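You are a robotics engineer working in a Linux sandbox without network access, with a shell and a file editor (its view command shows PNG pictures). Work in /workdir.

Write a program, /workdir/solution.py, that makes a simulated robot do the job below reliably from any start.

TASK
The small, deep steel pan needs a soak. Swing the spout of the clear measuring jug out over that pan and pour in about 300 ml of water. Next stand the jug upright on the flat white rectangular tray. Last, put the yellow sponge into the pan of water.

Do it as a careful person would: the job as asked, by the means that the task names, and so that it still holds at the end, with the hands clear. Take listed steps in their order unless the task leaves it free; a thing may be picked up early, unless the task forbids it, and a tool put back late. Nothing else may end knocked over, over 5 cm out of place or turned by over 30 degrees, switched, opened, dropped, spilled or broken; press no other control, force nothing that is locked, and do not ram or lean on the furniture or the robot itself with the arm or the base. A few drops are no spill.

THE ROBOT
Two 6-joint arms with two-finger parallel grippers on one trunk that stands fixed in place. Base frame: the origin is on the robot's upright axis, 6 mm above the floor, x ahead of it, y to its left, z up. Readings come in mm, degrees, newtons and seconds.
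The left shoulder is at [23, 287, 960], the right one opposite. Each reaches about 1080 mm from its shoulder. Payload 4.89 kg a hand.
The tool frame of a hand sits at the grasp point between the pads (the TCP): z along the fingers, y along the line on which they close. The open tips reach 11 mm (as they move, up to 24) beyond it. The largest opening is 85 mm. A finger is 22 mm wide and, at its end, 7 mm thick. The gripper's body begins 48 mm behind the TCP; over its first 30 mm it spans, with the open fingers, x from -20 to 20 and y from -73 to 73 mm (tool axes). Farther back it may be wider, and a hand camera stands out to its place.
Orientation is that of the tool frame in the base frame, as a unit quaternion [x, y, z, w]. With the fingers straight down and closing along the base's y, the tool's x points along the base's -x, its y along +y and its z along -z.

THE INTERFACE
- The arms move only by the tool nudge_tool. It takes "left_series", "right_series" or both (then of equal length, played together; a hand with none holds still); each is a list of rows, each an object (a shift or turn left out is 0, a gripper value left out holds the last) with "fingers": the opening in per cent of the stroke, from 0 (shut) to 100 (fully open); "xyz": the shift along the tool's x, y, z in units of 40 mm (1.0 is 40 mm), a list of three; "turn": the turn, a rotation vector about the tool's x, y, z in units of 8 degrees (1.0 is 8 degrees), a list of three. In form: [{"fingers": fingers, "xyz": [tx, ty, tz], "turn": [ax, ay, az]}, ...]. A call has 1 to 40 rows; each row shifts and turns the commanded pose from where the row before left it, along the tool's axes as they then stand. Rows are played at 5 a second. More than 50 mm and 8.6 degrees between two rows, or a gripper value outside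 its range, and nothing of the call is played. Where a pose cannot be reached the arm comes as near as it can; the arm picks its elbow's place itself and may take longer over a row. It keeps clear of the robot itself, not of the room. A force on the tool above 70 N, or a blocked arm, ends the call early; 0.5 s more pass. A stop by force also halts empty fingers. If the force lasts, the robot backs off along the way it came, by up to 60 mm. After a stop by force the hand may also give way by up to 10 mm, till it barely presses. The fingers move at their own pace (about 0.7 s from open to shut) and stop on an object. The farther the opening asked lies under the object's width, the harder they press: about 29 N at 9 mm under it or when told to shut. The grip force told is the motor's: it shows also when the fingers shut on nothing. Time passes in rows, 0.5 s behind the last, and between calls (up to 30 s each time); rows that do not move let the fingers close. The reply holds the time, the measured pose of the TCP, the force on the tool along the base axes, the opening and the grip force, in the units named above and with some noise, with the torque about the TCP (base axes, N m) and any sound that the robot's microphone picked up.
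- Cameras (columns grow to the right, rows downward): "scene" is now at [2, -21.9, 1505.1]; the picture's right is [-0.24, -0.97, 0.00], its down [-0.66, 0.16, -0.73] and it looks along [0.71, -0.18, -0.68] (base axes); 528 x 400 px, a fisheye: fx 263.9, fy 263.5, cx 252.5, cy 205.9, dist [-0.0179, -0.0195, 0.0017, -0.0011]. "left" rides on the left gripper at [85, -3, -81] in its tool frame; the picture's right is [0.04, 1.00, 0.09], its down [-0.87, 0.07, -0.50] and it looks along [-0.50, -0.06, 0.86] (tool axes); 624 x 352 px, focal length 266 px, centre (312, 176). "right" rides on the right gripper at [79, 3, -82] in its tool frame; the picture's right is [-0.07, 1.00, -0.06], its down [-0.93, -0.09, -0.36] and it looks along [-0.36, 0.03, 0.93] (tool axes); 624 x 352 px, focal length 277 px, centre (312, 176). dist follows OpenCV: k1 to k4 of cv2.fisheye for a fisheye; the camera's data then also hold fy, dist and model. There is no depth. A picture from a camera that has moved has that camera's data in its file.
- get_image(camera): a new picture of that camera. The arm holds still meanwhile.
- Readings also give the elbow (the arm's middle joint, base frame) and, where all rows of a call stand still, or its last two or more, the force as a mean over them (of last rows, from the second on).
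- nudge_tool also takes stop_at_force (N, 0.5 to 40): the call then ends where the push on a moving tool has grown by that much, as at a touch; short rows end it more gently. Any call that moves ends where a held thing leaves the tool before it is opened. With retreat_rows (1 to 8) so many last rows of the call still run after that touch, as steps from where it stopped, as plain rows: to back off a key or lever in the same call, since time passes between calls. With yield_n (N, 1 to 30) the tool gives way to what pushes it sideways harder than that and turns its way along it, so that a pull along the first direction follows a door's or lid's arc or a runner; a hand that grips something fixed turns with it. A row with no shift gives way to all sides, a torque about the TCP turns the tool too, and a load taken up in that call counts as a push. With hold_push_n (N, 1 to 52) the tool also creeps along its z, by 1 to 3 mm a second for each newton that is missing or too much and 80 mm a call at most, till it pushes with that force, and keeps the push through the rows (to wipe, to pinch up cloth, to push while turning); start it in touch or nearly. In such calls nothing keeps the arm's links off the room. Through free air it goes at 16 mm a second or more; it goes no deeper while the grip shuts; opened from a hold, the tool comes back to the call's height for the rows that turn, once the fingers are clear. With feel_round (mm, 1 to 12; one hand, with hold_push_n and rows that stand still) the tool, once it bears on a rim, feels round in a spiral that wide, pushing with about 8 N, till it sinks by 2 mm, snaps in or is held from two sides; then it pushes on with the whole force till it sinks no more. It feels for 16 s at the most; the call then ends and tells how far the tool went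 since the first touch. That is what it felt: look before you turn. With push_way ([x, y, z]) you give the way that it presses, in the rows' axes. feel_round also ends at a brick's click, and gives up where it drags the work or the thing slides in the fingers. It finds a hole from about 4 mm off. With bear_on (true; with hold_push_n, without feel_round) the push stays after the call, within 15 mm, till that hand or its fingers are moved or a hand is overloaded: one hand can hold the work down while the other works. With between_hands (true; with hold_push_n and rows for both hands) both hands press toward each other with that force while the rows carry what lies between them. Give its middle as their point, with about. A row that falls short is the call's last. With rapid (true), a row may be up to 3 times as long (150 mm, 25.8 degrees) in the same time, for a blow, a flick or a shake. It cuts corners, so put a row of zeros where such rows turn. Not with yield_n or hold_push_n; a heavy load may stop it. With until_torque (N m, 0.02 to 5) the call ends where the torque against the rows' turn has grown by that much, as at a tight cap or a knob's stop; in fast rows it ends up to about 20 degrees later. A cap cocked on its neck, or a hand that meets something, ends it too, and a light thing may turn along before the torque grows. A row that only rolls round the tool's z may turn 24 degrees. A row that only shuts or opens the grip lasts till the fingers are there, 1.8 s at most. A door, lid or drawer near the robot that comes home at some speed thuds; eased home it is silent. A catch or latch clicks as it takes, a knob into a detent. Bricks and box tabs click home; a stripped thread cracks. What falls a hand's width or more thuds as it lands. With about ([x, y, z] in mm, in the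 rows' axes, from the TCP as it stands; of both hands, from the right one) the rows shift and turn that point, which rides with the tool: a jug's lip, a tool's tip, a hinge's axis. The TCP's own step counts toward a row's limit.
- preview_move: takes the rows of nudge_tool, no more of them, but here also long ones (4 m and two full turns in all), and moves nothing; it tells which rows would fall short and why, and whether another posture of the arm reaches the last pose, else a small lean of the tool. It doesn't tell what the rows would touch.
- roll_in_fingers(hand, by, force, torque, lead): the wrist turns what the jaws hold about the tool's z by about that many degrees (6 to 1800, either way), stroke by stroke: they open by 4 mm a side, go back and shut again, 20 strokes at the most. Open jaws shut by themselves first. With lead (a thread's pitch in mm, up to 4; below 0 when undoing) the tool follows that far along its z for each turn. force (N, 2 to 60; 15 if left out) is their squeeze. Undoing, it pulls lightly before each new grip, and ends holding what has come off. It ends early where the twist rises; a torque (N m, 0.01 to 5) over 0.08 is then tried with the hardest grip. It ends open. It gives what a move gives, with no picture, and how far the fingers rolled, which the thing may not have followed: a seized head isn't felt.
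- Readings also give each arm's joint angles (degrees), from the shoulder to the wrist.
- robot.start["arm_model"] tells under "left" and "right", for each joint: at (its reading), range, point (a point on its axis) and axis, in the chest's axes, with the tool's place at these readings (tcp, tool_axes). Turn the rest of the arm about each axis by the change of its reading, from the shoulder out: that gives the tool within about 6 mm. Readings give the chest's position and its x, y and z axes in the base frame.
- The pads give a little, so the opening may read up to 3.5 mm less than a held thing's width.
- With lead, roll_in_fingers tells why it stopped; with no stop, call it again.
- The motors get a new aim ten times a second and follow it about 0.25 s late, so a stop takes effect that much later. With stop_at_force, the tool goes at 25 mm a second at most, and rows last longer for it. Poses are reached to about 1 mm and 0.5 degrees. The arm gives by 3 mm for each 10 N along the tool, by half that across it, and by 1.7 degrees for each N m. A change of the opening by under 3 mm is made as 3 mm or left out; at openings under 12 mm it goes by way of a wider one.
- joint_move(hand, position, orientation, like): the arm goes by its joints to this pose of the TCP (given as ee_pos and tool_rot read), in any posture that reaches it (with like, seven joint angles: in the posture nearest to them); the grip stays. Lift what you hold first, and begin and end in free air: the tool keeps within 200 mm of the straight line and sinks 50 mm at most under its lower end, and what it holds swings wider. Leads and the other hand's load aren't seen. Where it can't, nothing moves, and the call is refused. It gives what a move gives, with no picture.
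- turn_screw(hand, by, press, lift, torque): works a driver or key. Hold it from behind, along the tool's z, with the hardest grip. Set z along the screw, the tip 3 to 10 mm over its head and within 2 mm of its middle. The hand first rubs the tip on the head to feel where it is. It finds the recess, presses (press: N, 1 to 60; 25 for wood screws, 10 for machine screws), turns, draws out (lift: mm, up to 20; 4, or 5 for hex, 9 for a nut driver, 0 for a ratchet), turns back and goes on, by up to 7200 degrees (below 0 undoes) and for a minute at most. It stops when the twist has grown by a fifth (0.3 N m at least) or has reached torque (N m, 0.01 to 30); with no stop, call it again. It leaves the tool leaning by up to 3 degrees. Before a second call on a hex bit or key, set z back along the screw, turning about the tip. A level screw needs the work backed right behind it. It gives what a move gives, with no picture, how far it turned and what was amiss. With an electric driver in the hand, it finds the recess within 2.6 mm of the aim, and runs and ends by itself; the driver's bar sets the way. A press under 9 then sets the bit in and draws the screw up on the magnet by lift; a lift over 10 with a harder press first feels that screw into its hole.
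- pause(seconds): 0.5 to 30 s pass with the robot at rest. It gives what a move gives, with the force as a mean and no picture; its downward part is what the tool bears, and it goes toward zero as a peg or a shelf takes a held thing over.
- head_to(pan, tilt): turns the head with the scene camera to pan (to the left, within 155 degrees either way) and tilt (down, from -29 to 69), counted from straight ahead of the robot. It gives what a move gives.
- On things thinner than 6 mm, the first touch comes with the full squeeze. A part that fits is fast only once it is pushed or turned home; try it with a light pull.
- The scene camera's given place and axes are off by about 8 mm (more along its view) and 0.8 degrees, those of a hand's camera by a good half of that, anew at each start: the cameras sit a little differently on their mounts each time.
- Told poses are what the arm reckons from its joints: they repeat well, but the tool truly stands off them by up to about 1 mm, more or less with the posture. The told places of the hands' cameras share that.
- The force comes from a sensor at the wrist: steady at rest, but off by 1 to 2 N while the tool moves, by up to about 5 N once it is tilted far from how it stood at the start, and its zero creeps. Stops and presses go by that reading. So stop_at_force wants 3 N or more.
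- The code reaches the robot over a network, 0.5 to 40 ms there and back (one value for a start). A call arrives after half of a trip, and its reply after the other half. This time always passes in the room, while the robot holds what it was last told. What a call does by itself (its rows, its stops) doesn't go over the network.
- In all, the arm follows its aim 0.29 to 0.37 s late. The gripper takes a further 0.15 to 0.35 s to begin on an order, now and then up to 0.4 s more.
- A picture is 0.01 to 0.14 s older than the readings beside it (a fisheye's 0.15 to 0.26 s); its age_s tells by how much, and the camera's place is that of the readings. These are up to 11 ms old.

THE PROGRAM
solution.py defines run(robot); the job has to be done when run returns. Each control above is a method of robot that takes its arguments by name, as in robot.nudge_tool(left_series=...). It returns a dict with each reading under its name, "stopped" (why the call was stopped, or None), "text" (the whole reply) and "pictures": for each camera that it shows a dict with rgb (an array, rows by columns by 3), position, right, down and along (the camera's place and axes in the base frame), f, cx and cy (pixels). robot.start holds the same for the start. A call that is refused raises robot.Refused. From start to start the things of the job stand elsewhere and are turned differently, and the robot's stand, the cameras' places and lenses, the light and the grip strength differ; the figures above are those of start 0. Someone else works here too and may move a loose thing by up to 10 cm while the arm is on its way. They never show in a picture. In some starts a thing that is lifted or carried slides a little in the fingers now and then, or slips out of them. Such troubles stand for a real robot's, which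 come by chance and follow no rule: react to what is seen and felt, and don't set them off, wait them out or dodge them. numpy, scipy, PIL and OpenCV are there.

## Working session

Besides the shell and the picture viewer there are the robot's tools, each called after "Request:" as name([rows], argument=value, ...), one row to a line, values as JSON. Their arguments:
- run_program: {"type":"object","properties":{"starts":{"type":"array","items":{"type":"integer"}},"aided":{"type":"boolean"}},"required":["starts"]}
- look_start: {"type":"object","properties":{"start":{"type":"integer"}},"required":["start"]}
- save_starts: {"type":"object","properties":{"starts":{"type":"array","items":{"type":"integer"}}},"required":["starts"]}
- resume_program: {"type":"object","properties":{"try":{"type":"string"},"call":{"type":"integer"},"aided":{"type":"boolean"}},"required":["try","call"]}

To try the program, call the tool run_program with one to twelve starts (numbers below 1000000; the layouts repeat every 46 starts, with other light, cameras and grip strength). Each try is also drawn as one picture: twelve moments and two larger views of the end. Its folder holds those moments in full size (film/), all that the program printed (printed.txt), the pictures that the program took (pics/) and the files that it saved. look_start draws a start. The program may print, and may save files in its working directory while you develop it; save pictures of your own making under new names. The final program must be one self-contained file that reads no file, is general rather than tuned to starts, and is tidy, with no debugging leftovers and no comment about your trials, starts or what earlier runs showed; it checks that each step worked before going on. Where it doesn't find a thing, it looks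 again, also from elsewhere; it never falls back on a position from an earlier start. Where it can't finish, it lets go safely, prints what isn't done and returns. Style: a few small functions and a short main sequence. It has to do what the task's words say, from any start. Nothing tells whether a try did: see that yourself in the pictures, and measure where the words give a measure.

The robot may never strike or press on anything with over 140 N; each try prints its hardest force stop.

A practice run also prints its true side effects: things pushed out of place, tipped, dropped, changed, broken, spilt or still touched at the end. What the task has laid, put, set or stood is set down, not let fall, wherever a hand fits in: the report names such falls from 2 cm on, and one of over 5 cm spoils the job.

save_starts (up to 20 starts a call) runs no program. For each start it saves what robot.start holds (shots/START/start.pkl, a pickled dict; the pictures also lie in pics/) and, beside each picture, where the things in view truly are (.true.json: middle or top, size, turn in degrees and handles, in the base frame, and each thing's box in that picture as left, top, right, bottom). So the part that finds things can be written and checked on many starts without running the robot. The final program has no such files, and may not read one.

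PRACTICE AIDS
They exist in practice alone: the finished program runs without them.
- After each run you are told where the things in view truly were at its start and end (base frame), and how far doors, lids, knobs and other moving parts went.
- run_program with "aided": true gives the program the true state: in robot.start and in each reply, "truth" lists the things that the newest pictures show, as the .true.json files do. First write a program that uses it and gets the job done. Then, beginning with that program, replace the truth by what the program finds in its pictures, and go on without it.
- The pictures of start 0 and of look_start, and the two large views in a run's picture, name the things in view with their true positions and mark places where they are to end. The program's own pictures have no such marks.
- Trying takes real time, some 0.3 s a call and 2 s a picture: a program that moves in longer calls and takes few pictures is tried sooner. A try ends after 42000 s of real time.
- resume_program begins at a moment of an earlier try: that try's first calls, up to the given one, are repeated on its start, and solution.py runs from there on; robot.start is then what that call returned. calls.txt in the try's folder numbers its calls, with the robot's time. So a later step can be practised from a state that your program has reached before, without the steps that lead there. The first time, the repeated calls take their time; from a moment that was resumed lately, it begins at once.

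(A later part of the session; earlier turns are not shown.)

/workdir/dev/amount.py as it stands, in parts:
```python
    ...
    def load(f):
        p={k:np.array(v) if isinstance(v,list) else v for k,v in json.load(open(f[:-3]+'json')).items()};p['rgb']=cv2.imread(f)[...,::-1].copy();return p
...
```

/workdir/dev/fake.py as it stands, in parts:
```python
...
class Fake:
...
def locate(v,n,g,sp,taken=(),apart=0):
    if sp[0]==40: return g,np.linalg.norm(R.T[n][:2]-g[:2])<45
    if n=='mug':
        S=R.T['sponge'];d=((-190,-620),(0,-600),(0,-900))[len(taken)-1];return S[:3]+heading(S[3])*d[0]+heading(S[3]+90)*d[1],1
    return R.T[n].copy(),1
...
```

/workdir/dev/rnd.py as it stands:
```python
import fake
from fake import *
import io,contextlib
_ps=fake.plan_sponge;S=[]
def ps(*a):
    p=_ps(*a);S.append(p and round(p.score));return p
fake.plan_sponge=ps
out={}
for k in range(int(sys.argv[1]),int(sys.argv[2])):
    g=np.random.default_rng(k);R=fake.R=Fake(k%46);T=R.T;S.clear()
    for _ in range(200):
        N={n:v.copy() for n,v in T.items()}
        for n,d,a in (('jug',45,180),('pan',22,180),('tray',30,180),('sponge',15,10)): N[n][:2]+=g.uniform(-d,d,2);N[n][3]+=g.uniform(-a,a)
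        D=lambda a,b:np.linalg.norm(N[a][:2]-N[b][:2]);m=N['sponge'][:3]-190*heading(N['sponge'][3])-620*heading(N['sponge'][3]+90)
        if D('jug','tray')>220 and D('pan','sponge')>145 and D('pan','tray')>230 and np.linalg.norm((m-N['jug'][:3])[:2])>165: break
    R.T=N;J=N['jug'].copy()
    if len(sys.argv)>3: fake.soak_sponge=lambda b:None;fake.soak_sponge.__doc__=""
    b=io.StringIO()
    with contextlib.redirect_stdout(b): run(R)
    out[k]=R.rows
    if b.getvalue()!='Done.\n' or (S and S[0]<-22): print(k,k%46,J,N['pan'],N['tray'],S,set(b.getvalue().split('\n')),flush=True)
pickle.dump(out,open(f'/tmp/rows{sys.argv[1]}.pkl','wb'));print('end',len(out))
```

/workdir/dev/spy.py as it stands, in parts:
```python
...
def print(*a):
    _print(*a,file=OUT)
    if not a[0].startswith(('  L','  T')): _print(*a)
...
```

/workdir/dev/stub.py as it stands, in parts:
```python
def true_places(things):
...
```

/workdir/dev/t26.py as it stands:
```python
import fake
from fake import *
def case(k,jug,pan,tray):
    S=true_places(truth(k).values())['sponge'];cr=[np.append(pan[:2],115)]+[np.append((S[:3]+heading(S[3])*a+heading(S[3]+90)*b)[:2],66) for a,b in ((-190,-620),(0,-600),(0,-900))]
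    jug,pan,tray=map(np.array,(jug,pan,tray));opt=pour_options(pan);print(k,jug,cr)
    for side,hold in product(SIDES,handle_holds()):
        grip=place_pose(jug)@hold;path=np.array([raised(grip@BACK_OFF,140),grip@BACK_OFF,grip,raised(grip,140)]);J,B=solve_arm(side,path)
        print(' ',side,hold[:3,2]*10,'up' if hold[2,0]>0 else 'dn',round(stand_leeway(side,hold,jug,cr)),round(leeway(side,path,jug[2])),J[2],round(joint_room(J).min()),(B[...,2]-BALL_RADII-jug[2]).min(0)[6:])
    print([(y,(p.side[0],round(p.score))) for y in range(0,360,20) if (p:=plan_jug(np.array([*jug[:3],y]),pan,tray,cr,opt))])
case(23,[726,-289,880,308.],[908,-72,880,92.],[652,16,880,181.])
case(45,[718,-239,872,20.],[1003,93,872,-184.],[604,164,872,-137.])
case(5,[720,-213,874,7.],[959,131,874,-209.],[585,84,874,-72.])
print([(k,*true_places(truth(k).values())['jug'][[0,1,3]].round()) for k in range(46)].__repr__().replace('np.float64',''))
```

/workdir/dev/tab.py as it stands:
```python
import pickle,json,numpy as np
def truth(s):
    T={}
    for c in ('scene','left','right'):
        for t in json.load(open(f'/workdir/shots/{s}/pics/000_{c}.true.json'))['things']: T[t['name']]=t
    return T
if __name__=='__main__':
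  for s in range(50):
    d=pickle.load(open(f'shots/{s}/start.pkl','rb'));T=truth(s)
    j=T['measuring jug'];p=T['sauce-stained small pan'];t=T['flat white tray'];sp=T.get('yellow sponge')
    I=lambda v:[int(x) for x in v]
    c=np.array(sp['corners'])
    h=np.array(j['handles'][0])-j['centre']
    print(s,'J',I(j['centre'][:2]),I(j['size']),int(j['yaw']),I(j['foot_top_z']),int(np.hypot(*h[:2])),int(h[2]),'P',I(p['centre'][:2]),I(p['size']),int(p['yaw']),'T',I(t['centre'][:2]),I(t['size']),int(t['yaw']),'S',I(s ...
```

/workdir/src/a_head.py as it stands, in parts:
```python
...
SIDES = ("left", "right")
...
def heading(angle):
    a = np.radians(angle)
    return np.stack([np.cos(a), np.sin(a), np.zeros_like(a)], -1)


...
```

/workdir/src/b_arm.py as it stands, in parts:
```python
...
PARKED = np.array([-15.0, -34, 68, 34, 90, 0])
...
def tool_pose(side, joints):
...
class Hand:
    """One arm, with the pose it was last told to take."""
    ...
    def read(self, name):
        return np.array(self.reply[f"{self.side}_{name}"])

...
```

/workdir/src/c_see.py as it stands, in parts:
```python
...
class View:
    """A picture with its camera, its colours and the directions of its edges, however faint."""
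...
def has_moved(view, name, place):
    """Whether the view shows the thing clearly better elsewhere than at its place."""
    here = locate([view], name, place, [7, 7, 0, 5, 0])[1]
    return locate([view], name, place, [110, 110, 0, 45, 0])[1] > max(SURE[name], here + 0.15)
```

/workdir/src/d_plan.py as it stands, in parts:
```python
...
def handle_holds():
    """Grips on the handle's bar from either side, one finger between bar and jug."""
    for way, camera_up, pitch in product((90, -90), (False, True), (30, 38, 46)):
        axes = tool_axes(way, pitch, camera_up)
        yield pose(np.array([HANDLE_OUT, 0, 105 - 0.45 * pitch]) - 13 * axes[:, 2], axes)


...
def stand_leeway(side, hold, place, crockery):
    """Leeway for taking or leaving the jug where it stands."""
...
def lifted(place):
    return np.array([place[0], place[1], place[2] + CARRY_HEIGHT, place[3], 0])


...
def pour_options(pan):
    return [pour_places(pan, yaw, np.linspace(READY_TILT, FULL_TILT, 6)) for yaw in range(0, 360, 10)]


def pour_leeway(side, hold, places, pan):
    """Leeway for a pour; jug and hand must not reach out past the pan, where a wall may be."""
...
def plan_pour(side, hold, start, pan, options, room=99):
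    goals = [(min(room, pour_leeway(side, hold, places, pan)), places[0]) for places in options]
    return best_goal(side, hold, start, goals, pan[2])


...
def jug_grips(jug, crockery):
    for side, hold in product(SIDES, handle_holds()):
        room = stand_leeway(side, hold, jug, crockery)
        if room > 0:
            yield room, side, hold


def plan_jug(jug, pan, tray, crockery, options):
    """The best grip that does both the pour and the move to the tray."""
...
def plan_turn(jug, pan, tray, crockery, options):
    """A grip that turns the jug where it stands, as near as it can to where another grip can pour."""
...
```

```bash
cd /workdir/dev; sed -e '/^case(/d' -e '/^print(\[(k/d' t26.py > t27.py; echo 'case(0,[647,-326,874,-100.],[991,-18,874,92.],[604,0,874,194.])
print([(k,*true_places(truth(k).values())["jug"][[0,1,3]].round().astype(int).tolist()) for k in range(46)])' >> t27.py; python3 t27.py
```

```text
0 [ 647. -326.  874. -100.] [array([991, -18, 115]), array([ 614., -509.,   66.]), array([ 805., -500.,   66.]), array([ 788., -800.,   66.])]
  left [ 0.  9. -5.] dn -99 -99 [ 57.  76.  21. 146. 130.  29.] -10 [ 93.  93.  74. 170. 143. 116. 159. 116. 116.  41.]
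  left [ 0.  8. -6.] dn -10 -10 [ 57.  75.  17. 134. 125.  33.] -10 [129. 129. 112. 198. 161. 127. 165. 121. 121.  56.]
  left [ 0.  7. -7.] dn -99 -99 [ 55.  81.   0. 115. 120.  36.] -10 [162. 162. 148. 222. 176. 136. 169. 125. 125.  72.]
  left [ 0.  9. -5.] up -99 -99 [  57.   76.   21.  146.  130. -151.] -10 [ 93.  93.  74. 170. 143. 116.  87. 116. 116. 193.]
  left [ 0.  8. -6.] up -10 -10 [  57.   75.   17.  134.  125. -147.] -10 [129. 129. 112. 198. 161. 127.  99. 121. 121. 195.]
  left [ 0.  7. -7.] up -99 -99 [  55.   81.    0.  115.  120. -144.] -10 [162. 162. 148. 222. 176. 136. 111. 125. 125. 194.]
  left [ 0. -9. -5.] dn -99 -99 [  42.   79.    0.   23.   63. -163.] -10 [252. 252. 272. 170. 143. 116. 159. 116. 116.  41.]
  left [ 0. -8. -6.] dn -99 -10 [  42.   78.    0.   31.   65. -159.] -10 [268. 268. 287. 198. 161. 127. 165. 121. 121.  56.]
  left [ 0. -7. -7.] dn -99 -10 [  43.   77.    0.   38.   68. -155.] -10 [281. 281. 297. 222. 176. 136. 169. 125. 125.  72.]
  left [ 0. -9. -5.] up -99 -99 [42. 79.  0. 23. 63. 17.] -10 [252. 252. 272. 170. 143. 116.  87. 116. 116. 193.]
  left [ 0. -8. -6.] up -10 -10 [42. 78.  0. 31. 65. 21.] -10 [268. 268. 287. 198. 161. 127.  99. 121. 121. 195.]
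  left [ 0. -7. -7.] up -10 -10 [43. 77.  0. 38. 68. 25.] -10 [281. 281. 297. 222. 176. 136. 111. 125. 125. 194.]
  right [ 0.  9. -5.] dn -99 -99 [-16.  17. 140. 217.  85.  -3.] 9 [ 83.  83.  61. 170. 143. 116. 159. 116. 116.  41.]
  right [ 0.  8. -6.] dn 13 13 [-16.  12. 137. 201.  85.  -4.] 13 [116. 116.  97. 198. 161. 127. 165. 121. 121.  56.]
  right [ 0.  7. -7.] dn 19 19 [-15.   8. 134. 186.  86.  -4.] 19 [148. 148. 131. 222. 176. 136. 169. 125. 125.  72.]
  right [ 0.  9. -5.] up -99 -99 [-16.  17. 140. 217.  85. 177.] -8 [ 83.  83.  61. 170. 143. 116.  87. 116. 116. 193.]
  right [ 0.  8. -6.] up -7 -7 [-16.  12. 137. 201.  85. 176.] -7 [116. 116.  97. 198. 161. 127.  99. 121. 121. 195.]
  right [ 0.  7. -7.] up -7 -7 [-15.   8. 134. 186.  86. 176.] -7 [148. 148. 131. 222. 176. 136. 111. 125. 125. 194.]
  right [ 0. -9. -5.] dn -99 -99 [-13.  53.  43.  36.  92. 179.] -17 [256. 256. 277. 170. 143. 116. 159. 116. 116.  41.]
  right [ 0. -8. -6.] dn -99 -11 [-13.  46.  52.  46.  92. 178.] -11 [274. 274. 293. 198. 161. 127. 165. 121. 121.  56.]
  right [ 0. -7. -7.] dn -99 -10 [-13.  40.  60.  57.  92. 178.] -10 [287. 287. 305. 222. 176. 136. 169. 125. 125.  72.]
  right [ 0. -9. -5.] up -99 -99 [-13.  53.  43.  36.  92.  -1.] -17 [256. 256. 277. 170. 143. 116.  87. 116. 116. 193.]
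  right [ 0. -8. -6.] up -11 -11 [-13.  46.  52.  46.  92.  -2.] -11 [274. 274. 293. 198. 161. 127.  99. 121. 121. 195.]
  right [ 0. -7. -7.] up -10 -10 [-13.  40.  60.  57.  92.  -2.] -10 [287. 287. 305. 222. 176. 136. 111. 125. 125. 194.]
[(0, ('r', 10)), (20, ('r', 11)), (40, ('r', 14)), (60, ('r', 19)), (80, ('r', 20)), (100, ('r', 17)), (120, ('r', 12)), (140, ('r', 17)), (160, ('r', 17)), (180, ('l', 14)), (200, ('l', 14)), (220, ('l', 15)), (240, ('l', 15)), (260, ('r', 5)), (280, ('r', 5)), (300, ('r', 3)), (320, ('r', 2))]
[(0, 635, -305, 65), (1, 658, -103, 113), (2, 654, -112, -49), (3, 593, -334, -4), (4, 610, -268, -122), (5, 720, -174, 163), (6, 679, 196, -22), (7, 642, -234, 55), (8, 698, -169, -89), (9, 509, -336, -30), (10, 589, -187, 79), (11, 530, -118, -17), (12, 632, -237, -11), (13, 336, -571, -164), (14, 655, -280, 16), (15, 665, -214, -7), (16, 598, -344, -145), (17, 543, -215, -134), (18, 501, -310, 43), (19, 575, -417, 98), (20, 609, -274, -75), (21, 524, -277, -123), (22, 664, -157, 175), (23, 746, -289, 170), (24, 582, -245, -4), (25, 547, -233, 141), (26, 605, -174, 153), (27, 601, -301, 9), (28, 563, -224, -129), (29, 698, -180, -141), (30, 648, -293, 169), (31, 667, -214, -28), (32, 613, -146, -163), (33, 605, -284, 129), (34, 577, -277, -56), (35, 523, -232, -31), (36, 624, -305, 142), (37, 607, -400, 156), (38, 569, -335, -12), (39, 600, -274, 169), (40, 687, 247, 107), (41, 629, -287, 81), (42, 553, -222, 82), (43, 534, -229, 77), (44, 749, -81, 126), (45, 684, -277, -162)]
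```

View /workdir/runs/018_start105/film.png

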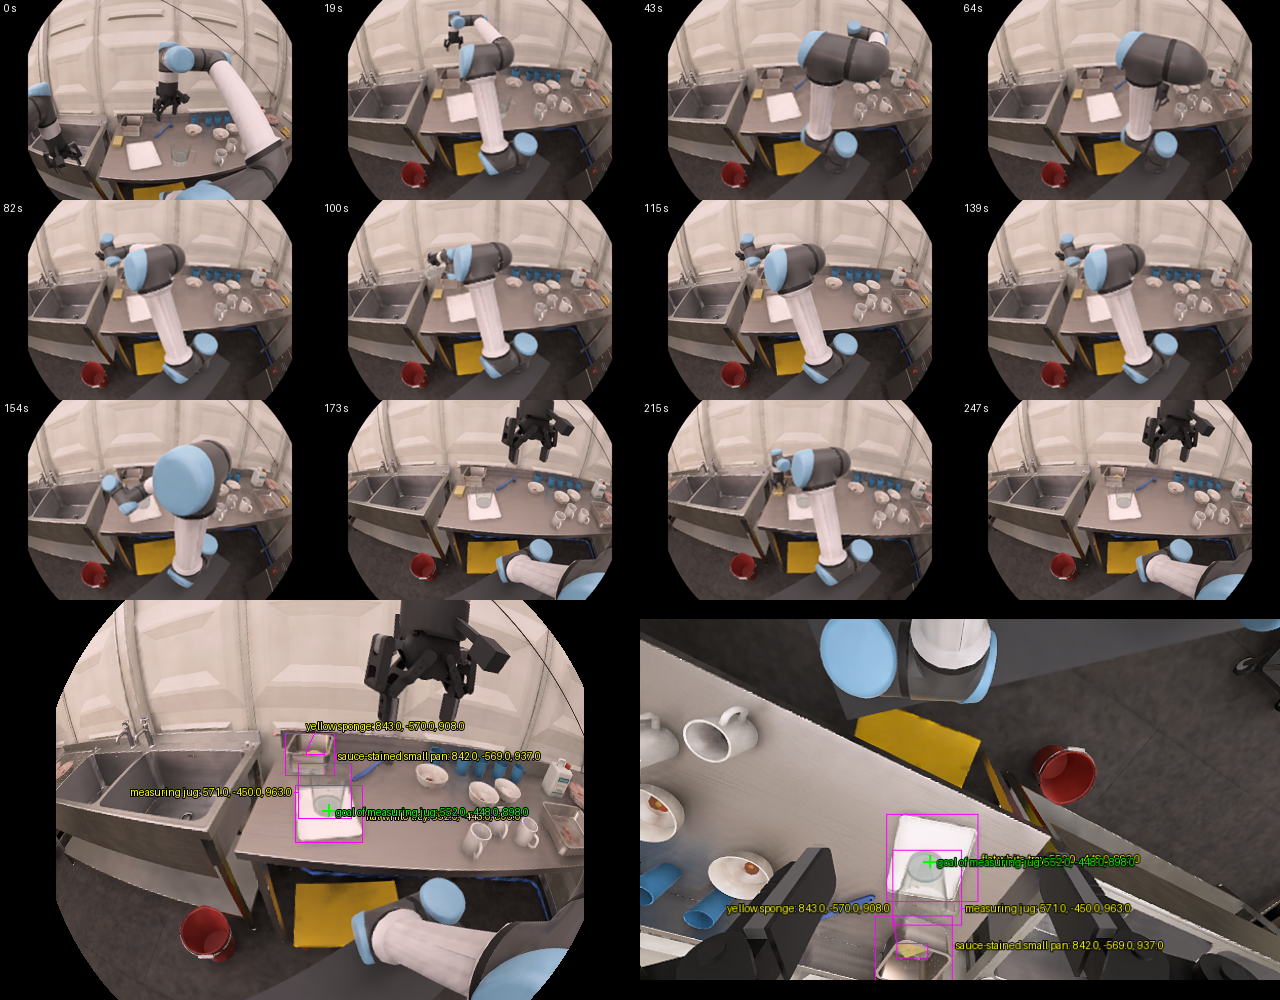

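```bash
cd /workdir/dev; (python3 rnd.py 46 240 nosponge > /tmp/r1.txt 2>&1 &  python3 rnd.py 240 434 nosponge > /tmp/r2.txt 2>&1; wait); cat /tmp/r1.txt /tmp/r2.txt | cut -c1-260
```

```text
69 23 [ 753. -286.  880.  301.   58.] [915. -87. 880. 213.] [634.  25. 880. -55.] [] {'', 'Not done: pour the water into the pan; stand the jug on the tray; .', 'Trouble: the jug could not be turned for pouring.'}
121 29 [ 738. -187.  872.  -25.   58.] [ 948.  107.  872. -183.] [657.  62. 872.  59.] [] {'', 'Done.', 'Trouble: the jug could not be turned for pouring.'}
138 0 [ 642. -279.  874.   87.   58.] [1031.  -16.  874.  -24.] [607. -34. 874.  27.] [] {'', "Trouble: the jug's handle is out of reach.", 'Not done: pour the water into the pan; stand the jug on the tray; .'}
183 45 [ 723. -238.  872.  -21.   58.] [ 992.   83.  872. -117.] [605. 180. 872.  -1.] [] {'', 'Done.', 'Trouble: the jug could not be turned for pouring.'}
207 23 [ 726. -289.  880.  308.   58.] [908. -72. 880.  92.] [652.  16. 880. 181.] [] {'', 'Done.', 'Trouble: the jug could not be turned for pouring.'}
235 5 [ 720. -213.  874.    7.   58.] [ 959.  131.  874. -209.] [585.  84. 874. -72.] [] {'', 'Not done: pour the water into the pan; stand the jug on the tray; .', 'Trouble: the jug could not be turned for pouring.'}
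end 194
end 194
```

```bash
cd /workdir; grep -n "def plan_turn" -A 14 src/d_plan.py; grep -n "for _ in range(4)" src/e_steps.py
```

```text
147:def plan_turn(jug, pan, tray, crockery, options):
148-    """A grip that turns the jug where it stands, as near as it can to where another grip can pour."""
149-    pours = {yaw: plan_jug(np.array([*jug[:3], yaw]), pan, tray, crockery, options)
150-             for yaw in range(0, 360, 20)}
151-    plans = []
152-    for yaw, (room, side, hold) in product(pours, jug_grips(jug, crockery)):
153-        turn = plan_stand(side, hold, lifted(jug), jug, crockery, [yaw])
154-        plans += [turn._replace(score=min(turn.score, room, pour.score) - 2 * abs(wrap(wanted - yaw)))
155-                  for wanted, pour in pours.items() if turn and pour]
156-    return best(plans)
157-
158-
159-def room_in_pan(frames, hold, pan):
160-    """Room between the pan and the sponge at these poses, or the gripper once it has opened."""
161-    frames = np.linalg.inv(place_pose(pan)) @ frames
148:    for _ in range(4):
```

```bash
cd /workdir/dev; cat > t28.py <<'EOF'
import fake,sys
from fake import *
_pt=fake.plan_turn;seen=[]
def pt(jug,pan,tray,cr,opt):
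    p=_pt(jug,pan,tray,cr,opt)
    if not seen:
        seen.append(1);print(jug,pan,tray,cr)
        print(' grips',[(round(r),s) for r,s,h in jug_grips(jug,cr)],[(round(r),s) for r,s,h in jug_grips(jug,[])])
        print(' pours',[(y,(q.side[0],round(q.score))) for y in range(0,360,20) if (q:=plan_jug(np.array([*jug[:3],y]),pan,tray,cr,opt))])
        print(' best pour leeway',max((round(pour_leeway(s,h,o,pan)),s) for s in SIDES for h in handle_holds() for o in opt))
    return p
fake.plan_turn=pt
exec(open('rnd.py').read())
EOF
python3 t28.py 0 1 n; python3 t28.py 138 139 n; python3 - <<'EOF'
import sys; sys.path.insert(0,'/workdir/dev')
from fake import *
print(sorted([(round(np.linalg.norm(p[:2])),k,*p[:2].round().astype(int).tolist()) for k in range(46) for p in [true_places(truth(k).values())['pan']]])[::-1])
EOF
```

```text
0 0 [ 647. -326.  874. -100.   58.] [991. -18. 874.  92.] [604.  -0. 874. 194.] [] {'', " best pour leeway (27, 'right')", "Trouble: the jug's handle is out of reach.", '[ 647. -326.  874. -100.   58.] [991. -18. 874.  92.] [604.  -0. 874. 194.] [array([991., -18., 115.]), array([ 525., -452.,   66.]), array([ 715., -476.,   66.]), array([ 647., -768.,   66.]), array([ 525., -452.,   66.]), array([ 715., -476.,   66.]), array([ 647., -768.,   66.])]', " pours [(0, ('r', 10)), (20, ('r', 11)), (40, ('r', 14)), (60, ('r', 20)), (80, ('r', 20)), (100, ('r', 17)), (120, ('r', 13)), (140, ('r', 3)), (160, ('l', 14)), (180, ('l', 14)), (200, ('l', 14)), (220, ('l', 15)), (240, ('l', 15)), (280, ('r', 3)), (300, ('r', 3)), (320, ('r', 2))]", 'Not done: pour the water into the pan; stand the jug on the tray; .', " grips [] [(13, 'right'), (19, 'right')]"}
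end 1
138 0 [ 642. -279.  874.   87.   58.] [1031.  -16.  874.  -24.] [607. -34. 874.  27.] [] {'', ' pours []', " best pour leeway (15, 'right')", " grips [(30, 'left'), (35, 'left'), (19, 'left'), (21, 'left'), (27, 'right'), (32, 'right'), (1, 'right'), (2, 'right')] [(30, 'left'), (35, 'left'), (19, 'left'), (21, 'left'), (27, 'right'), (32, 'right'), (1, 'right'), (2, 'right')]", 'Not done: pour the water into the pan; stand the jug on the tray; .', "Trouble: the jug's handle is out of reach.", '[ 642. -279.  874.   87.   58.] [1031.  -16.  874.  -24.] [607. -34. 874.  27.] [array([1031.,  -16.,  115.]), array([ 569., -493.,   66.]), array([ 760., -499.,   66.]), array([ 719., -797.,   66.]), array([ 569., -493.,   66.]), array([ 760., -499.,   66.]), array([ 719., -797.,   66.])]'}
end 1
[(1057, 40, 704, 788), (1056, 41, 1040, 184), (1055, 6, 687, 801), (1035, 27, 1021, 168), (1026, 2, 1012, 170), (1016, 45, 1012, 88), (1016, 13, 842, -569), (1013, 0, 1012, -32), (1011, 1, 986, 225), (1010, 42, 1009, 44), (1007, 33, 1006, 45), (1004, 31, 987, 183), (999, 12, 973, 227), (997, 22, 996, 51), (993, 18, 990, -72), (993, 14, 993, 10), (992, 36, 988, 93), (991, 9, 991, -6), (989, 35, 989, 3), (984, 44, 982, 60), (984, 5, 977, 114), (978, 20, 958, 199), (977, 16, 974, -77), (969, 21, 969, 7), (968, 38, 968, -5), (962, 24, 961, -33), (950, 17, 949, 37), (950, 7, 948, 60), (949, 29, 944, 97), (948, 28, 948, 0), (946, 10, 945, 49), (944, 4, 943, 46), (939, 43, 934, 100), (933, 30, 933, -10), (924, 39, 921, 72), (923, 19, 916, -114), (909, 23, 905, -86), (906, 8, 900, 100), (904, 25, 903, -49), (898, 37, 892, -103), (887, 26, 882, 90), (878, 11, 878, 7), (853, 32, 850, -66), (852, 15, 851, 42), (841, 34, 839, -52), (836, 3, 835, 37)]
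```

```bash
cd /workdir/dev; cat > t29.py <<'EOF'
from fake import *
jug=np.array([642,-279,874,87.]);pan=np.array([1031,-16,874,-24.]);tray=np.array([607,-34,874,27.])
opt=pour_options(pan)
for s in SIDES:
  for h in handle_holds():
    L=[(round(pour_leeway(s,h,o,pan)),int(o[0,3])) for o in opt];L=[l for l in L if l[0]>0]
    if L:
        print(s,h[:3,2]*10,'up' if h[2,0]>0 else 'dn',L)
        print('   stand ok at',[y for y in range(0,360,20) if stand_leeway(s,h,np.array([*jug[:3],y]),[])>0])
        print('   plans',[(y,round(p.score)) for y in range(0,360,20) if (p:=plan_pour(s,h,lifted(np.array([*jug[:3],y])),pan,opt))])
EOF
python3 t29.py
```

```text
left [ 0.  9. -5.] dn [(7, 240)]
   stand ok at []
   plans [(140, 5), (160, 5), (180, 6), (200, 6), (220, 6), (240, 7), (260, 6)]
left [ 0.  9. -5.] up [(7, 240)]
   stand ok at []
   plans [(240, 1), (260, 6)]
right [ 0. -9. -5.] dn [(7, 110), (16, 120), (9, 130)]
   stand ok at []
   plans [(0, 2), (20, 3), (40, 6), (60, 15), (80, 15), (100, 15), (120, 16), (140, 15), (160, 9), (180, 9), (200, 8), (220, 4), (340, 1)]
right [ 0. -9. -5.] up [(7, 110), (7, 120)]
   stand ok at []
   plans [(0, 2), (20, 3), (40, 6), (60, 7), (80, 4), (340, 1)]
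```

```bash
cd /workdir; for d in runs/0*; do f=$d/spy.txt; [ -f $f ] || f=$d/printed.txt; echo -n "$d "; grep -m1 "needed" $f | cut -c1-170 || true; echo; done | grep -v '^$' | head -60
```

```text
runs/004_start22 
runs/005_start22 
runs/006_start22 
runs/006_start5003 
runs/007_start0 
runs/007_start20 
runs/007_start22 
runs/008_start1 
runs/008_start11 
runs/008_start13 
runs/008_start14 
runs/008_start16 
runs/008_start21 
runs/008_start27 
runs/008_start3 
runs/008_start33 
runs/008_start42 
runs/008_start6 
runs/008_start9 
runs/009_start0   T 27 61.9 needed ('right', np.float64(13.0), array([96. , 10.2, 95.9]), array([ 0. , -7.9, -6.2]), 'dn', array([ 939.5,  107.6, 1035.9,  110. ,   25. ]))
runs/009_start13   T 27 60.2 needed ('right', np.float64(13.9), array([96. ,  9. , 93.7]), array([ 0. , -6.9, -7.2]), 'up', array([ 904. , -420.1, 1048. ,   60. ,   25. ]))
runs/009_start42   T 16 32.1 needed ('right', np.float64(14.7), array([96. , 10.2, 95.9]), array([ 0. , -7.9, -6.2]), 'dn', array([ 552.3, -223.6, 1029.5,  180. ,    0. ]))
runs/010_start42 
runs/011_start42 
runs/012_start42 
runs/013_start42 
runs/014_start42 
runs/015_start1001 
runs/016_start0   T 27 63.8 needed ('right', np.float64(12.9), array([96. , 10.2, 95.9]), array([ 0. , -7.9, -6.2]), 'dn', array([ 939.7,  107.6, 1035.7,  110. ,   25. ]))
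runs/016_start1   T 27 63.3 needed ('left', np.float64(7.0), array([96. , 10.2, 95.9]), array([ 0. , -7.9, -6.2]), 'dn', array([ 936.4,  377.4, 1043.1,  100. ,   25. ]))
runs/016_start14   T 28 69.7 needed ('right', np.float64(10.3), array([96. , 10.2, 95.9]), array([ 0. , -7.9, -6.2]), 'dn', array([ 895.8,  142.2, 1044.3,  120. ,   25. ]))
runs/016_start23   T 27 63.2 needed ('right', np.float64(23.8), array([96. ,  9. , 93.7]), array([ 0. , -6.9, -7.2]), 'dn', array([ 856. ,   69.7, 1041.8,  100. ,   25. ]))
runs/016_start24   T 27 64.7 needed ('right', np.float64(12.9), array([96. ,  9. , 93.7]), array([ 0. , -6.9, -7.2]), 'dn', array([ 892.5,   94.1, 1034.6,  110. ,   25. ]))
runs/016_start31   T 16 32.7 needed ('right', np.float64(3.3), array([ 96. , -10.2,  95.9]), array([ 0. ,  7.9, -6.2]), 'up', array([ 670.1, -214.5, 1021.9,   20. ,    0. ]))
runs/016_start33   T 16 31.4 needed ('right', np.float64(15.9), array([96. ,  9. , 93.7]), array([ 0. , -6.9, -7.2]), 'dn', array([ 604.4, -283.8, 1028.7,  140. ,    0. ]))
runs/016_start35   T 28 70.2 needed ('right', np.float64(9.0), array([96. , 10.2, 95.9]), array([ 0. , -7.9, -6.2]), 'dn', array([ 918.4,  138.3, 1038.4,  110. ,   25. ]))
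runs/016_start41   T 40 88.8 needed ('left', np.float64(4.5), array([96. , 10.2, 95.9]), array([ 0. , -7.9, -6.2]), 'dn', array([ 991.9,  330.3, 1040.8,  100. ,   25. ]))
runs/016_start42   T 16 33.3 needed ('right', np.float64(14.9), array([96. , 10.2, 95.9]), array([ 0. , -7.9, -6.2]), 'dn', array([ 552.1, -223.5, 1029.4,  180. ,    0. ]))
runs/016_start45   T 27 63.9 needed ('left', np.float64(19.0), array([ 96. , -10.2,  95.9]), array([ 0. ,  7.9, -6.2]), 'dn', array([ 941.2,  -49.3, 1033.8,  250. ,   25. ]))
runs/016_start9   T 27 67.4 needed ('right', np.float64(9.1), array([96. , 10.2, 95.9]), array([ 0. , -7.9, -6.2]), 'dn', array([ 922.3,  120.8, 1048.3,  110. ,   25. ]))
runs/017_start100   T 27 67.0 needed ('left', np.float64(23.3), array([96. , -9. , 93.7]), array([ 0. ,  6.9, -7.2]), 'up', array([ 877.3,  -44.9, 1035.2,  270. ,   25. ]))
runs/017_start102   T 28 71.9 needed ('right', np.float64(19.9), array([96. , 10.2, 95.9]), array([ 0. , -7.9, -6.2]), 'dn', array([ 874.9,  177.9, 1032.9,  110. ,   25. ]))
runs/017_start103   T 16 33.2 needed ('left', np.float64(23.4), array([96. ,  9. , 93.7]), array([ 0. , -6.9, -7.2]), 'dn', array([ 531.2, -118.5, 1020.3,   80. ,    0. ]))
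runs/017_start104   T 27 68.9 needed ('left', np.float64(5.6), array([96. , 10.2, 95.9]), array([ 0. , -7.9, -6.2]), 'dn', array([ 923.7,  382. , 1050.8,  100. ,   25. ]))
runs/017_start24   T 27 69.3 needed ('right', np.float64(12.9), array([96. ,  9. , 93.7]), array([ 0. , -6.9, -7.2]), 'dn', array([ 892.7,   94. , 1034.1,  110. ,   25. ]))
runs/017_start41   T 27 65.3 needed ('left', np.float64(4.5), array([96. , 10.2, 95.9]), array([ 0. , -7.9, -6.2]), 'dn', array([ 992.1,  330.5, 1040.3,  100. ,   25. ]))
runs/017_start94   T 16 35.2 needed ('right', np.float64(24.2), array([ 96. , -10.2,  95.9]), array([ 0. ,  7.9, -6.2]), 'dn', array([ 655. , -113.2, 1030.9,  260. ,    0. ]))
runs/017_start95   T 27 66.9 needed ('right', np.float64(18.0), array([96. ,  9. , 93.7]), array([ 0. , -6.9, -7.2]), 'dn', array([ 789.9,  178.7, 1032.6,  100. ,   25. ]))
runs/017_start96   T 27 65.0 needed ('left', np.float64(24.6), array([ 96. , -10.2,  95.9]), array([ 0. ,  7.9, -6.2]), 'dn', array([ 896.7,  -95.4, 1049.4,  260. ,   25. ]))
runs/017_start97   T 27 69.0 needed ('left', np.float64(20.2), array([96. , -9. , 93.7]), array([ 0. ,  6.9, -7.2]), 'dn', array([ 927.9,  -34.6, 1035.3,  260. ,   25. ]))
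runs/017_start98   T 27 68.2 needed ('left', np.float64(19.7), array([96. , -9. , 93.7]), array([ 0. ,  6.9, -7.2]), 'dn', array([ 787.9,  690.2, 1040.9,  320. ,   25. ]))
runs/017_start99   T 28 73.0 needed ('right', np.float64(17.2), array([96. , 10.2, 95.9]), array([ 0. , -7.9, -6.2]), 'dn', array([ 857.7,  175.8, 1041.2,  120. ,   25. ]))
runs/018_start105 
runs/018_start107 
runs/018_start108 
runs/018_start109 
runs/018_start110 
runs/018_start111 
runs/018_start112 
runs/018_start113 
```

```bash
cd /workdir; grep -rih "the tool" runs/*/printed.txt runs/*/spy.txt runs/*/calls.txt | cut -c1-260 | sort | uniq -c | sort -rn | head -20; grep -h "Trouble" runs/*/printed.txt | sort | uniq -c
```

```text
      1 left joints allow a turn about the tool's z of: [140.0, -200.0]
      1 STOP stopped in row 6 (left hand): the force on the tool passed its limit at 82 N (the readings are from after the stop) (hand on the other arm); the commanded pose is now the measured one
      1 <run_path>.Trouble: the right arm fell short: stopped in row 7 (right hand): the held thing left the tool; the commanded pose is now the measured one
      1   NOTE 97 ['stopped in row 7 (right hand): the held thing left the tool; the commanded pose is now the measured one']
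      1   NOTE 76 ["stopped in row 7 (left hand): the force on the tool changed by as much as was asked; the commanded pose now lies on the row's line, as far along as the tool got"]
      1   NOTE 75 ["stopped in row 7 (right hand): the force on the tool changed by as much as was asked; the commanded pose now lies on the row's line, as far along as the tool got"]
      1   NOTE 39 ["stopped in row 10 (right hand): the force on the tool changed by as much as was asked; the commanded pose now lies on the row's line, as far along as the tool got"]
      1   NOTE 142 ["stopped in row 23 (left hand): the force on the tool changed by as much as was asked; the commanded pose now lies on the row's line, as far along as the tool got"]
      1   NOTE 115 ["stopped in row 9 (left hand): the force on the tool changed by as much as was asked; the commanded pose now lies on the row's line, as far along as the tool got"]
      1   NOTE 103 ['hardest press of base, trunk or arm so far: 75 N', "stopped in row 23 (left hand): the force on the tool changed by as much as was asked; the commanded pose now lies on the row's line, as far along as the tool got"]
      1   NOTE 102 ['hardest press of base, trunk or arm so far: 80 N', "stopped in row 22 (right hand): the force on the tool changed by as much as was asked; the commanded pose now lies on the row's line, as far along as the tool got"]
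      1     raise Trouble(f"the {self.side} arm fell short: {self.reply['stopped'] or 'out of reach'}")
      1 <run_path>.Trouble: the right arm fell short: stopped in row 7 (right hand): the held thing left the tool; the commanded pose is now the measured one
      2 Trouble: the pan was not found.
```

```bash
cd /workdir; grep -l "left the tool" runs/*/printed.txt; f=$(grep -l "left the tool" runs/*/printed.txt|head -1); grep -n -B14 -A12 "NOTE 97" $f | cut -c1-220; ls $(dirname $f) $(dirname $f)/film
```

```text
runs/008_start9/printed.txt
1-pour right [ 922.  124. 1045.  110.   25.] dn
2-lift 31 t 46.9 w 10.1 38.5 centre off [ 0. -4. -5.] handle off [-0. -6. -1.] tilt 3
3-mass 651 com 9.2
4-ready 44 t 65.7 w 10.1 38.3 centre off [  1.  -4. -12.] handle off [ 1. -7. -8.] tilt 29
5-after 71 t 103.9 w 10.1 38.6 centre off [ -0.  -4. -20.] handle off [  0.  -9. -18.] tilt 27
6-RESULT mass 651 end 64.6 poured 296 left 355
7-stood at 25.2 [ 1.  -0.3 -2.6]
8-down 78 t 112.9 w 10.1 38.8 centre off [ -0.  -3. -20.] handle off [  0.  -9. -17.] tilt 2
9-sponge right [35.  0. 35.] [ 0.44  0.   -0.9 ] 16.0
10-sponge grip 44 44.8 5.1
11:  NOTE 97 ['stopped in row 7 (right hand): the held thing left the tool; the commanded pose is now the measured one']
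12-Traceback (most recent call last):
13-  File "<frozen runpy>", line 203, in _run_module_as_main
14-  File "<frozen runpy>", line 88, in _run_code
17-  File "solution.py", line 564, in run
18-    h.follow([raised(grip,CARRY_HEIGHT+10)],20); snap('sup',h.side); print('w',h.read('gripper_width'),h.read('finger_force'),(np.linalg.inv(h.measured()@np.linalg.inv(p.hold))@[*robot.raw['yellow sponge']['centre'],1
19-    ~~~~~~~~^^^^^^^^^^^^^^^^^^^^^^^^^^^^^^^^^^^
20-  File "solution.py", line 224, in follow
21-    if not self.play(pose(points, turning(at).as_matrix()), opening, touch):
22-           ~~~~~~~~~^^^^^^^^^^^^^^^^^^^^^^^^^^^^^^^^^^^^^^^^^^^^^^^^^^^^^^^
23-  File "solution.py", line 208, in play
runs/008_start9:
calls.txt
film
film.png
log.pkl
pics
printed.txt
solution.py

runs/008_start9/film:
00_0s.png
01_8s.png
02_27s.png
03_38s.png
04_49s.png
05_58s.png
06_71s.png
07_87s.png
08_99s.png
09_109s.png
10_141s.png
11_150s.png
```

```bash
cd /workdir/dev; cat > t30.py <<'EOF'
# would a move be noticed?  believed place = true place + offset
import sys,pickle,glob
for f in ('a_head','b_arm','c_see','d_plan'): exec(open(f'/workdir/src/{f}.py').read())
g=np.random.default_rng(1)
for r in sys.argv[1:]:
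    L=pickle.load(open(r+'/log.pkl','rb'));out=[]
    for tag,x in L:
        who,name=tag.split(':')
        if who not in('check_unmoved','look_again'): continue
        (cam,p),=x['pictures'].items();v=View(p);t=x['T'][name].copy()
        if name=='jug': t=np.append(t,58)
        t,s=locate([v],name,t,[25,25,0,6,0])
        hits=''.join('X' if has_moved(v,name,t+np.array([*(d*heading(g.uniform(0,360))),g.uniform(-15,15),0])[:len(t)]) else '.' for d in (25,50,90))
        out.append(f'{name[:3]}{cam[0]} {s:.2f} {hits}')
    print(r.split('_')[-1],' | '.join(out),flush=True)
EOF
(python3 t30.py ../runs/016_* > /tmp/r1.txt 2>&1 & python3 t30.py ../runs/017_* > /tmp/r2.txt 2>&1; wait); cat /tmp/r1.txt /tmp/r2.txt
```

```text
start0 jugr 0.28 XXX | jugr 0.27 .XX | pans 0.63 XXX | pans 0.45 .XX | tras 0.66 XXX | tras 0.20 ... | spor 0.95 XXX | spor 0.84 XXX | panr 0.45 XXX
start1 jugl 0.29 XXX | jugl 0.27 XXX | pans 0.35 ... | pans 0.51 .XX | tras 0.77 XXX | tras 0.76 XXX | spol 0.89 XXX | spol 0.80 XXX | panl 0.40 ...
start14 jugr 0.14 ... | jugr 0.27 XXX | pans 0.56 XXX | pans 0.39 ... | tras 0.70 XXX | tras 0.24 ... | spol 0.91 XXX | spol 0.49 XXX | panl 0.27 ...
start23 jugr 0.31 XXX | jugr 0.30 XXX | pans 0.65 XXX | pans 0.66 XXX | tras 0.86 XXX | tras 0.52 XXX | spor 0.94 XXX | spor 0.89 XXX | panr 0.46 XXX
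start24 jugr 0.26 XXX | jugr 0.17 ... | pans 0.61 XXX | pans 0.57 .XX | tras 0.81 XXX | tras 0.45 XXX | spol 0.91 XXX | spol 0.87 XXX | panl 0.30 ...
start31 jugr 0.46 XXX | jugr 0.38 XXX | jugl 0.10 ... | jugl 0.17 ... | pans 0.15 ... | pans 0.56 .XX | tras 0.81 XXX | tras 0.80 XXX | spol 0.90 XXX | spol 0.74 XXX | panl 0.47 XXX
start33 jugr 0.30 XXX | jugr 0.41 XXX | jugl 0.26 XXX | jugl 0.23 .XX | pans 0.44 XXX | pans 0.33 ... | tras 0.38 XXX | tras 0.23 ... | spol 0.94 XXX | spol 0.81 XXX | panl 0.21 ...
start35 jugr 0.28 XXX | jugr 0.24 XXX | pans 0.64 XXX | pans 0.29 ... | tras 0.82 XXX | tras 0.26 ... | spol 0.93 XXX | spol 0.88 XXX | panl 0.47 XXX
start41 jugl 0.14 ..X | jugl 0.17 ... | pans 0.54 .XX | pans 0.53 .XX | tras 0.82 XXX | tras 0.72 XXX | spol 0.82 XXX | spol 0.62 XXX | panl 0.33 ...
start42 jugr 0.16 ... | jugr 0.17 ..X | jugl 0.10 ... | jugl 0.09 ... | pans 0.10 ... | pans 0.48 .XX | tras 0.83 XXX | tras 0.23 ... | spol 0.87 XXX | spol 0.74 XXX | panl 0.26 ...
start45 jugl 0.12 ... | jugl 0.19 ... | pans 0.25 ... | pans 0.32 ... | tras 0.39 X.X | tras 0.24 ... | spol 0.90 XXX | spol 0.86 XXX | panl 0.40 ...
start9 jugr 0.17 ... | jugr 0.11 ... | pans 0.35 XXX | pans 0.37 .XX | tras 0.68 XXX | tras 0.24 ... | spor 0.90 XXX | spor 0.49 XXX | panr 0.32 ...
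start100 jugl 0.50 XXX | jugl 0.45 XXX | pans 0.36 ... | pans 0.63 XXX | pans 0.58 .XX | tras 0.42 XXX | tras 0.47 XXX | spol 0.92 XXX | spol 0.89 XXX | panl 0.26 ...
start102 jugr 0.28 XXX | jugr 0.31 XXX | pans 0.21 ... | pans 0.36 ... | pans 0.32 ... | tras 0.72 XXX | tras 0.25 ... | spol 0.83 XXX | spol 0.78 XXX | panl 0.50 XXX
start103 jugl 0.31 XXX | jugl 0.26 .XX | jugr 0.37 XXX | jugr 0.22 XXX | pans 0.18 ... | pans 0.27 ... | pans 0.26 ... | tras 0.67 XXX | tras 0.22 ... | spol 0.87 XXX | spol 0.82 XXX | panl 0.24 ...
start104 jugl 0.21 XXX | jugl 0.16 ... | pans 0.36 ... | pans 0.64 XXX | pans 0.64 XXX | tras 0.85 XXX | tras 0.83 XXX | spol 0.84 XXX | spol 0.78 XXX | panl 0.43 ...
start24 jugr 0.27 XXX | jugr 0.15 ... | pans 0.63 XXX | pans 0.57 .XX | pans 0.57 .XX | tras 0.80 XXX | tras 0.43 XXX | spol 0.90 XXX | spol 0.88 XXX | panl 0.37 ...
start41 jugl 0.13 ... | jugl 0.18 ... | pans 0.52 .XX | pans 0.51 .XX | pans 0.51 .XX | tras 0.85 XXX | tras 0.75 XXX | spol 0.82 XXX | spol 0.63 XXX | panl 0.28 ...
start94 jugr 0.18 ... | jugr 0.28 XXX | jugl 0.25 XXX | jugl 0.34 XXX | pans 0.38 XXX | pans 0.40 XXX | pans 0.39 XXX | tras 0.26 ... | tras 0.32 ... | spol 0.89 XXX | spol 0.84 XXX | panl 0.45 XXX
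start95 jugr 0.21 ..X | jugr 0.23 XXX | pans 0.56 XXX | pans 0.57 XXX | pans 0.56 XXX | tras 0.73 XXX | tras 0.44 XXX | spol 0.92 XXX | spol 0.85 XXX | panl 0.35 ...
start96 jugl 0.35 XXX | jugl 0.27 XXX | pans 0.53 .XX | pans 0.37 ... | pans 0.36 ... | tras 0.31 ... | tras 0.16 ... | spol 0.95 XXX | spol 0.89 XXX | panl 0.43 ...
start97 jugl 0.25 XXX | jugl 0.29 XXX | pans 0.56 XXX | pans 0.56 XXX | pans 0.54 .XX | tras 0.82 XXX | tras 0.39 XXX | spol 0.93 XXX | spol 0.79 XXX | panl 0.42 ...
start98 jugl 0.30 XXX | jugl 0.33 XXX | pans 0.34 ... | pans 0.09 ... | pans 0.09 ... | tras 0.77 XXX | tras 0.78 XXX | spol 0.93 XXX | spol 0.83 XXX | panl 0.26 ...
start99 jugr 0.16 ... | jugr 0.16 ... | pans 0.68 XXX | pans 0.38 ... | pans 0.37 ... | tras 0.80 XXX | tras 0.14 ... | spol 0.85 XXX | spol 0.82 XXX | panl 0.44 XXX
```

```bash
cd /workdir/dev; cat > t31.py <<'EOF'
from fake import *
for s in SIDES: print(s,tool_pose(s,PARKED)[:3,3],tool_pose(s,PARKED)[:3,:3].T*10)
for k in range(46):
    R=Fake(k);T=R.T;opt=pour_options(T['pan']);jug=T['jug']
    p=plan_jug(jug,T['pan'],T['tray'],[],opt)
    if not p:
        q=plan_turn(jug,T['pan'],T['tray'],[],opt);p=plan_jug(np.array([*jug[:3],q.goal[3]]),T['pan'],T['tray'],[],opt)
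    o=SIDES[1-SIDES.index(p.side)];h=Hand(R,o);c=np.linalg.inv(tool_pose(o,PARKED)@h.mount)@[*T['pan'][:2],T['pan'][2]+100,1]
    print(k,p.side,int(p.goal[3]),T['pan'][:2],'free',o,R.start['pictures'][o]['f']*c[:2]/c[2]+[312,176],round(np.linalg.norm(c[:3])))
EOF
python3 t31.py
```

```text
left [ 173.  312. 1395.] [[-10.  -3.  -0.]
 [ -3.  10.  -0.]
 [  0.  -0. -10.]]
right [ 173. -312. 1395.] [[-10.   3.  -0.]
 [  3.  10.   0.]
 [  0.   0. -10.]]
0 right 110 [1012.  -32.] free left [151. 301.] 1096
1 left 100 [986. 225.] free right [524. 318.] 1143
2 left 260 [1012.  170.] free right [579. 312.] 1139
3 right 90 [835.  37.] free left [141. 317.] 933
4 left 260 [943.  46.] free right [490. 305.] 1030
5 left 260 [977. 114.] free right [554. 339.] 1090
6 left 320 [687. 801.] free right [871. 160.] 1335
7 right 120 [948.  60.] free left [128. 344.] 1010
8 left 270 [900. 100.] free right [541. 304.] 1020
9 right 110 [991.  -6.] free left [137. 338.] 1062
10 right 110 [945.  49.] free left [176. 349.] 1024
11 right 100 [878.   7.] free left [130. 334.] 970
12 left 100 [973. 227.] free right [523. 355.] 1129
13 right 60 [ 842. -569.] free left [-57. 249.] 1241
14 right 120 [993.  10.] free left [159. 398.] 1058
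15 left 260 [851.  42.] free right [494. 319.] 957
16 left 240 [974. -77.] free right [455. 317.] 1029
17 left 260 [949.  37.] free right [483. 327.] 1039
18 right 100 [990. -72.] free left [117. 378.] 1087
19 right 100 [ 916. -114.] free left [108. 316.] 1038
20 left 270 [958. 199.] free right [573. 323.] 1107
21 left 250 [969.   7.] free right [468. 338.] 1036
22 left 250 [996.  51.] free right [502. 367.] 1086
23 right 100 [905. -86.] free left [129. 312.] 1027
24 right 110 [961. -33.] free left [127. 349.] 1056
25 left 250 [903. -49.] free right [453. 334.] 983
26 left 260 [882.  90.] free right [553. 330.] 1001
27 left 260 [1021.  168.] free right [520. 362.] 1138
28 left 250 [948.   0.] free right [479. 302.] 1026
29 left 260 [944.  97.] free right [558. 328.] 1063
30 left 250 [933. -10.] free right [500. 369.] 1010
31 left 260 [987. 183.] free right [577. 318.] 1129
32 left 250 [850. -66.] free right [443. 300.] 921
33 left 250 [1006.   45.] free right [524. 321.] 1081
34 left 250 [839. -52.] free right [478. 348.] 927
35 right 110 [989.   3.] free left [159. 366.] 1063
36 left 250 [988.  93.] free right [544. 380.] 1096
37 right 90 [ 892. -103.] free left [103. 318.] 1011
38 right 110 [968.  -5.] free left [110. 369.] 1041
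39 left 260 [921.  72.] free right [482. 303.] 1027
40 left 140 [704. 788.] free right [791. 213.] 1337
41 left 100 [1040.  184.] free right [592. 394.] 1167
42 left 250 [1009.   44.] free right [503. 306.] 1091
43 right 120 [934. 100.] free left [161. 347.] 999
44 right 120 [982.  60.] free left [143. 348.] 1033
45 left 250 [1012.   88.] free right [488. 313.] 1116
```

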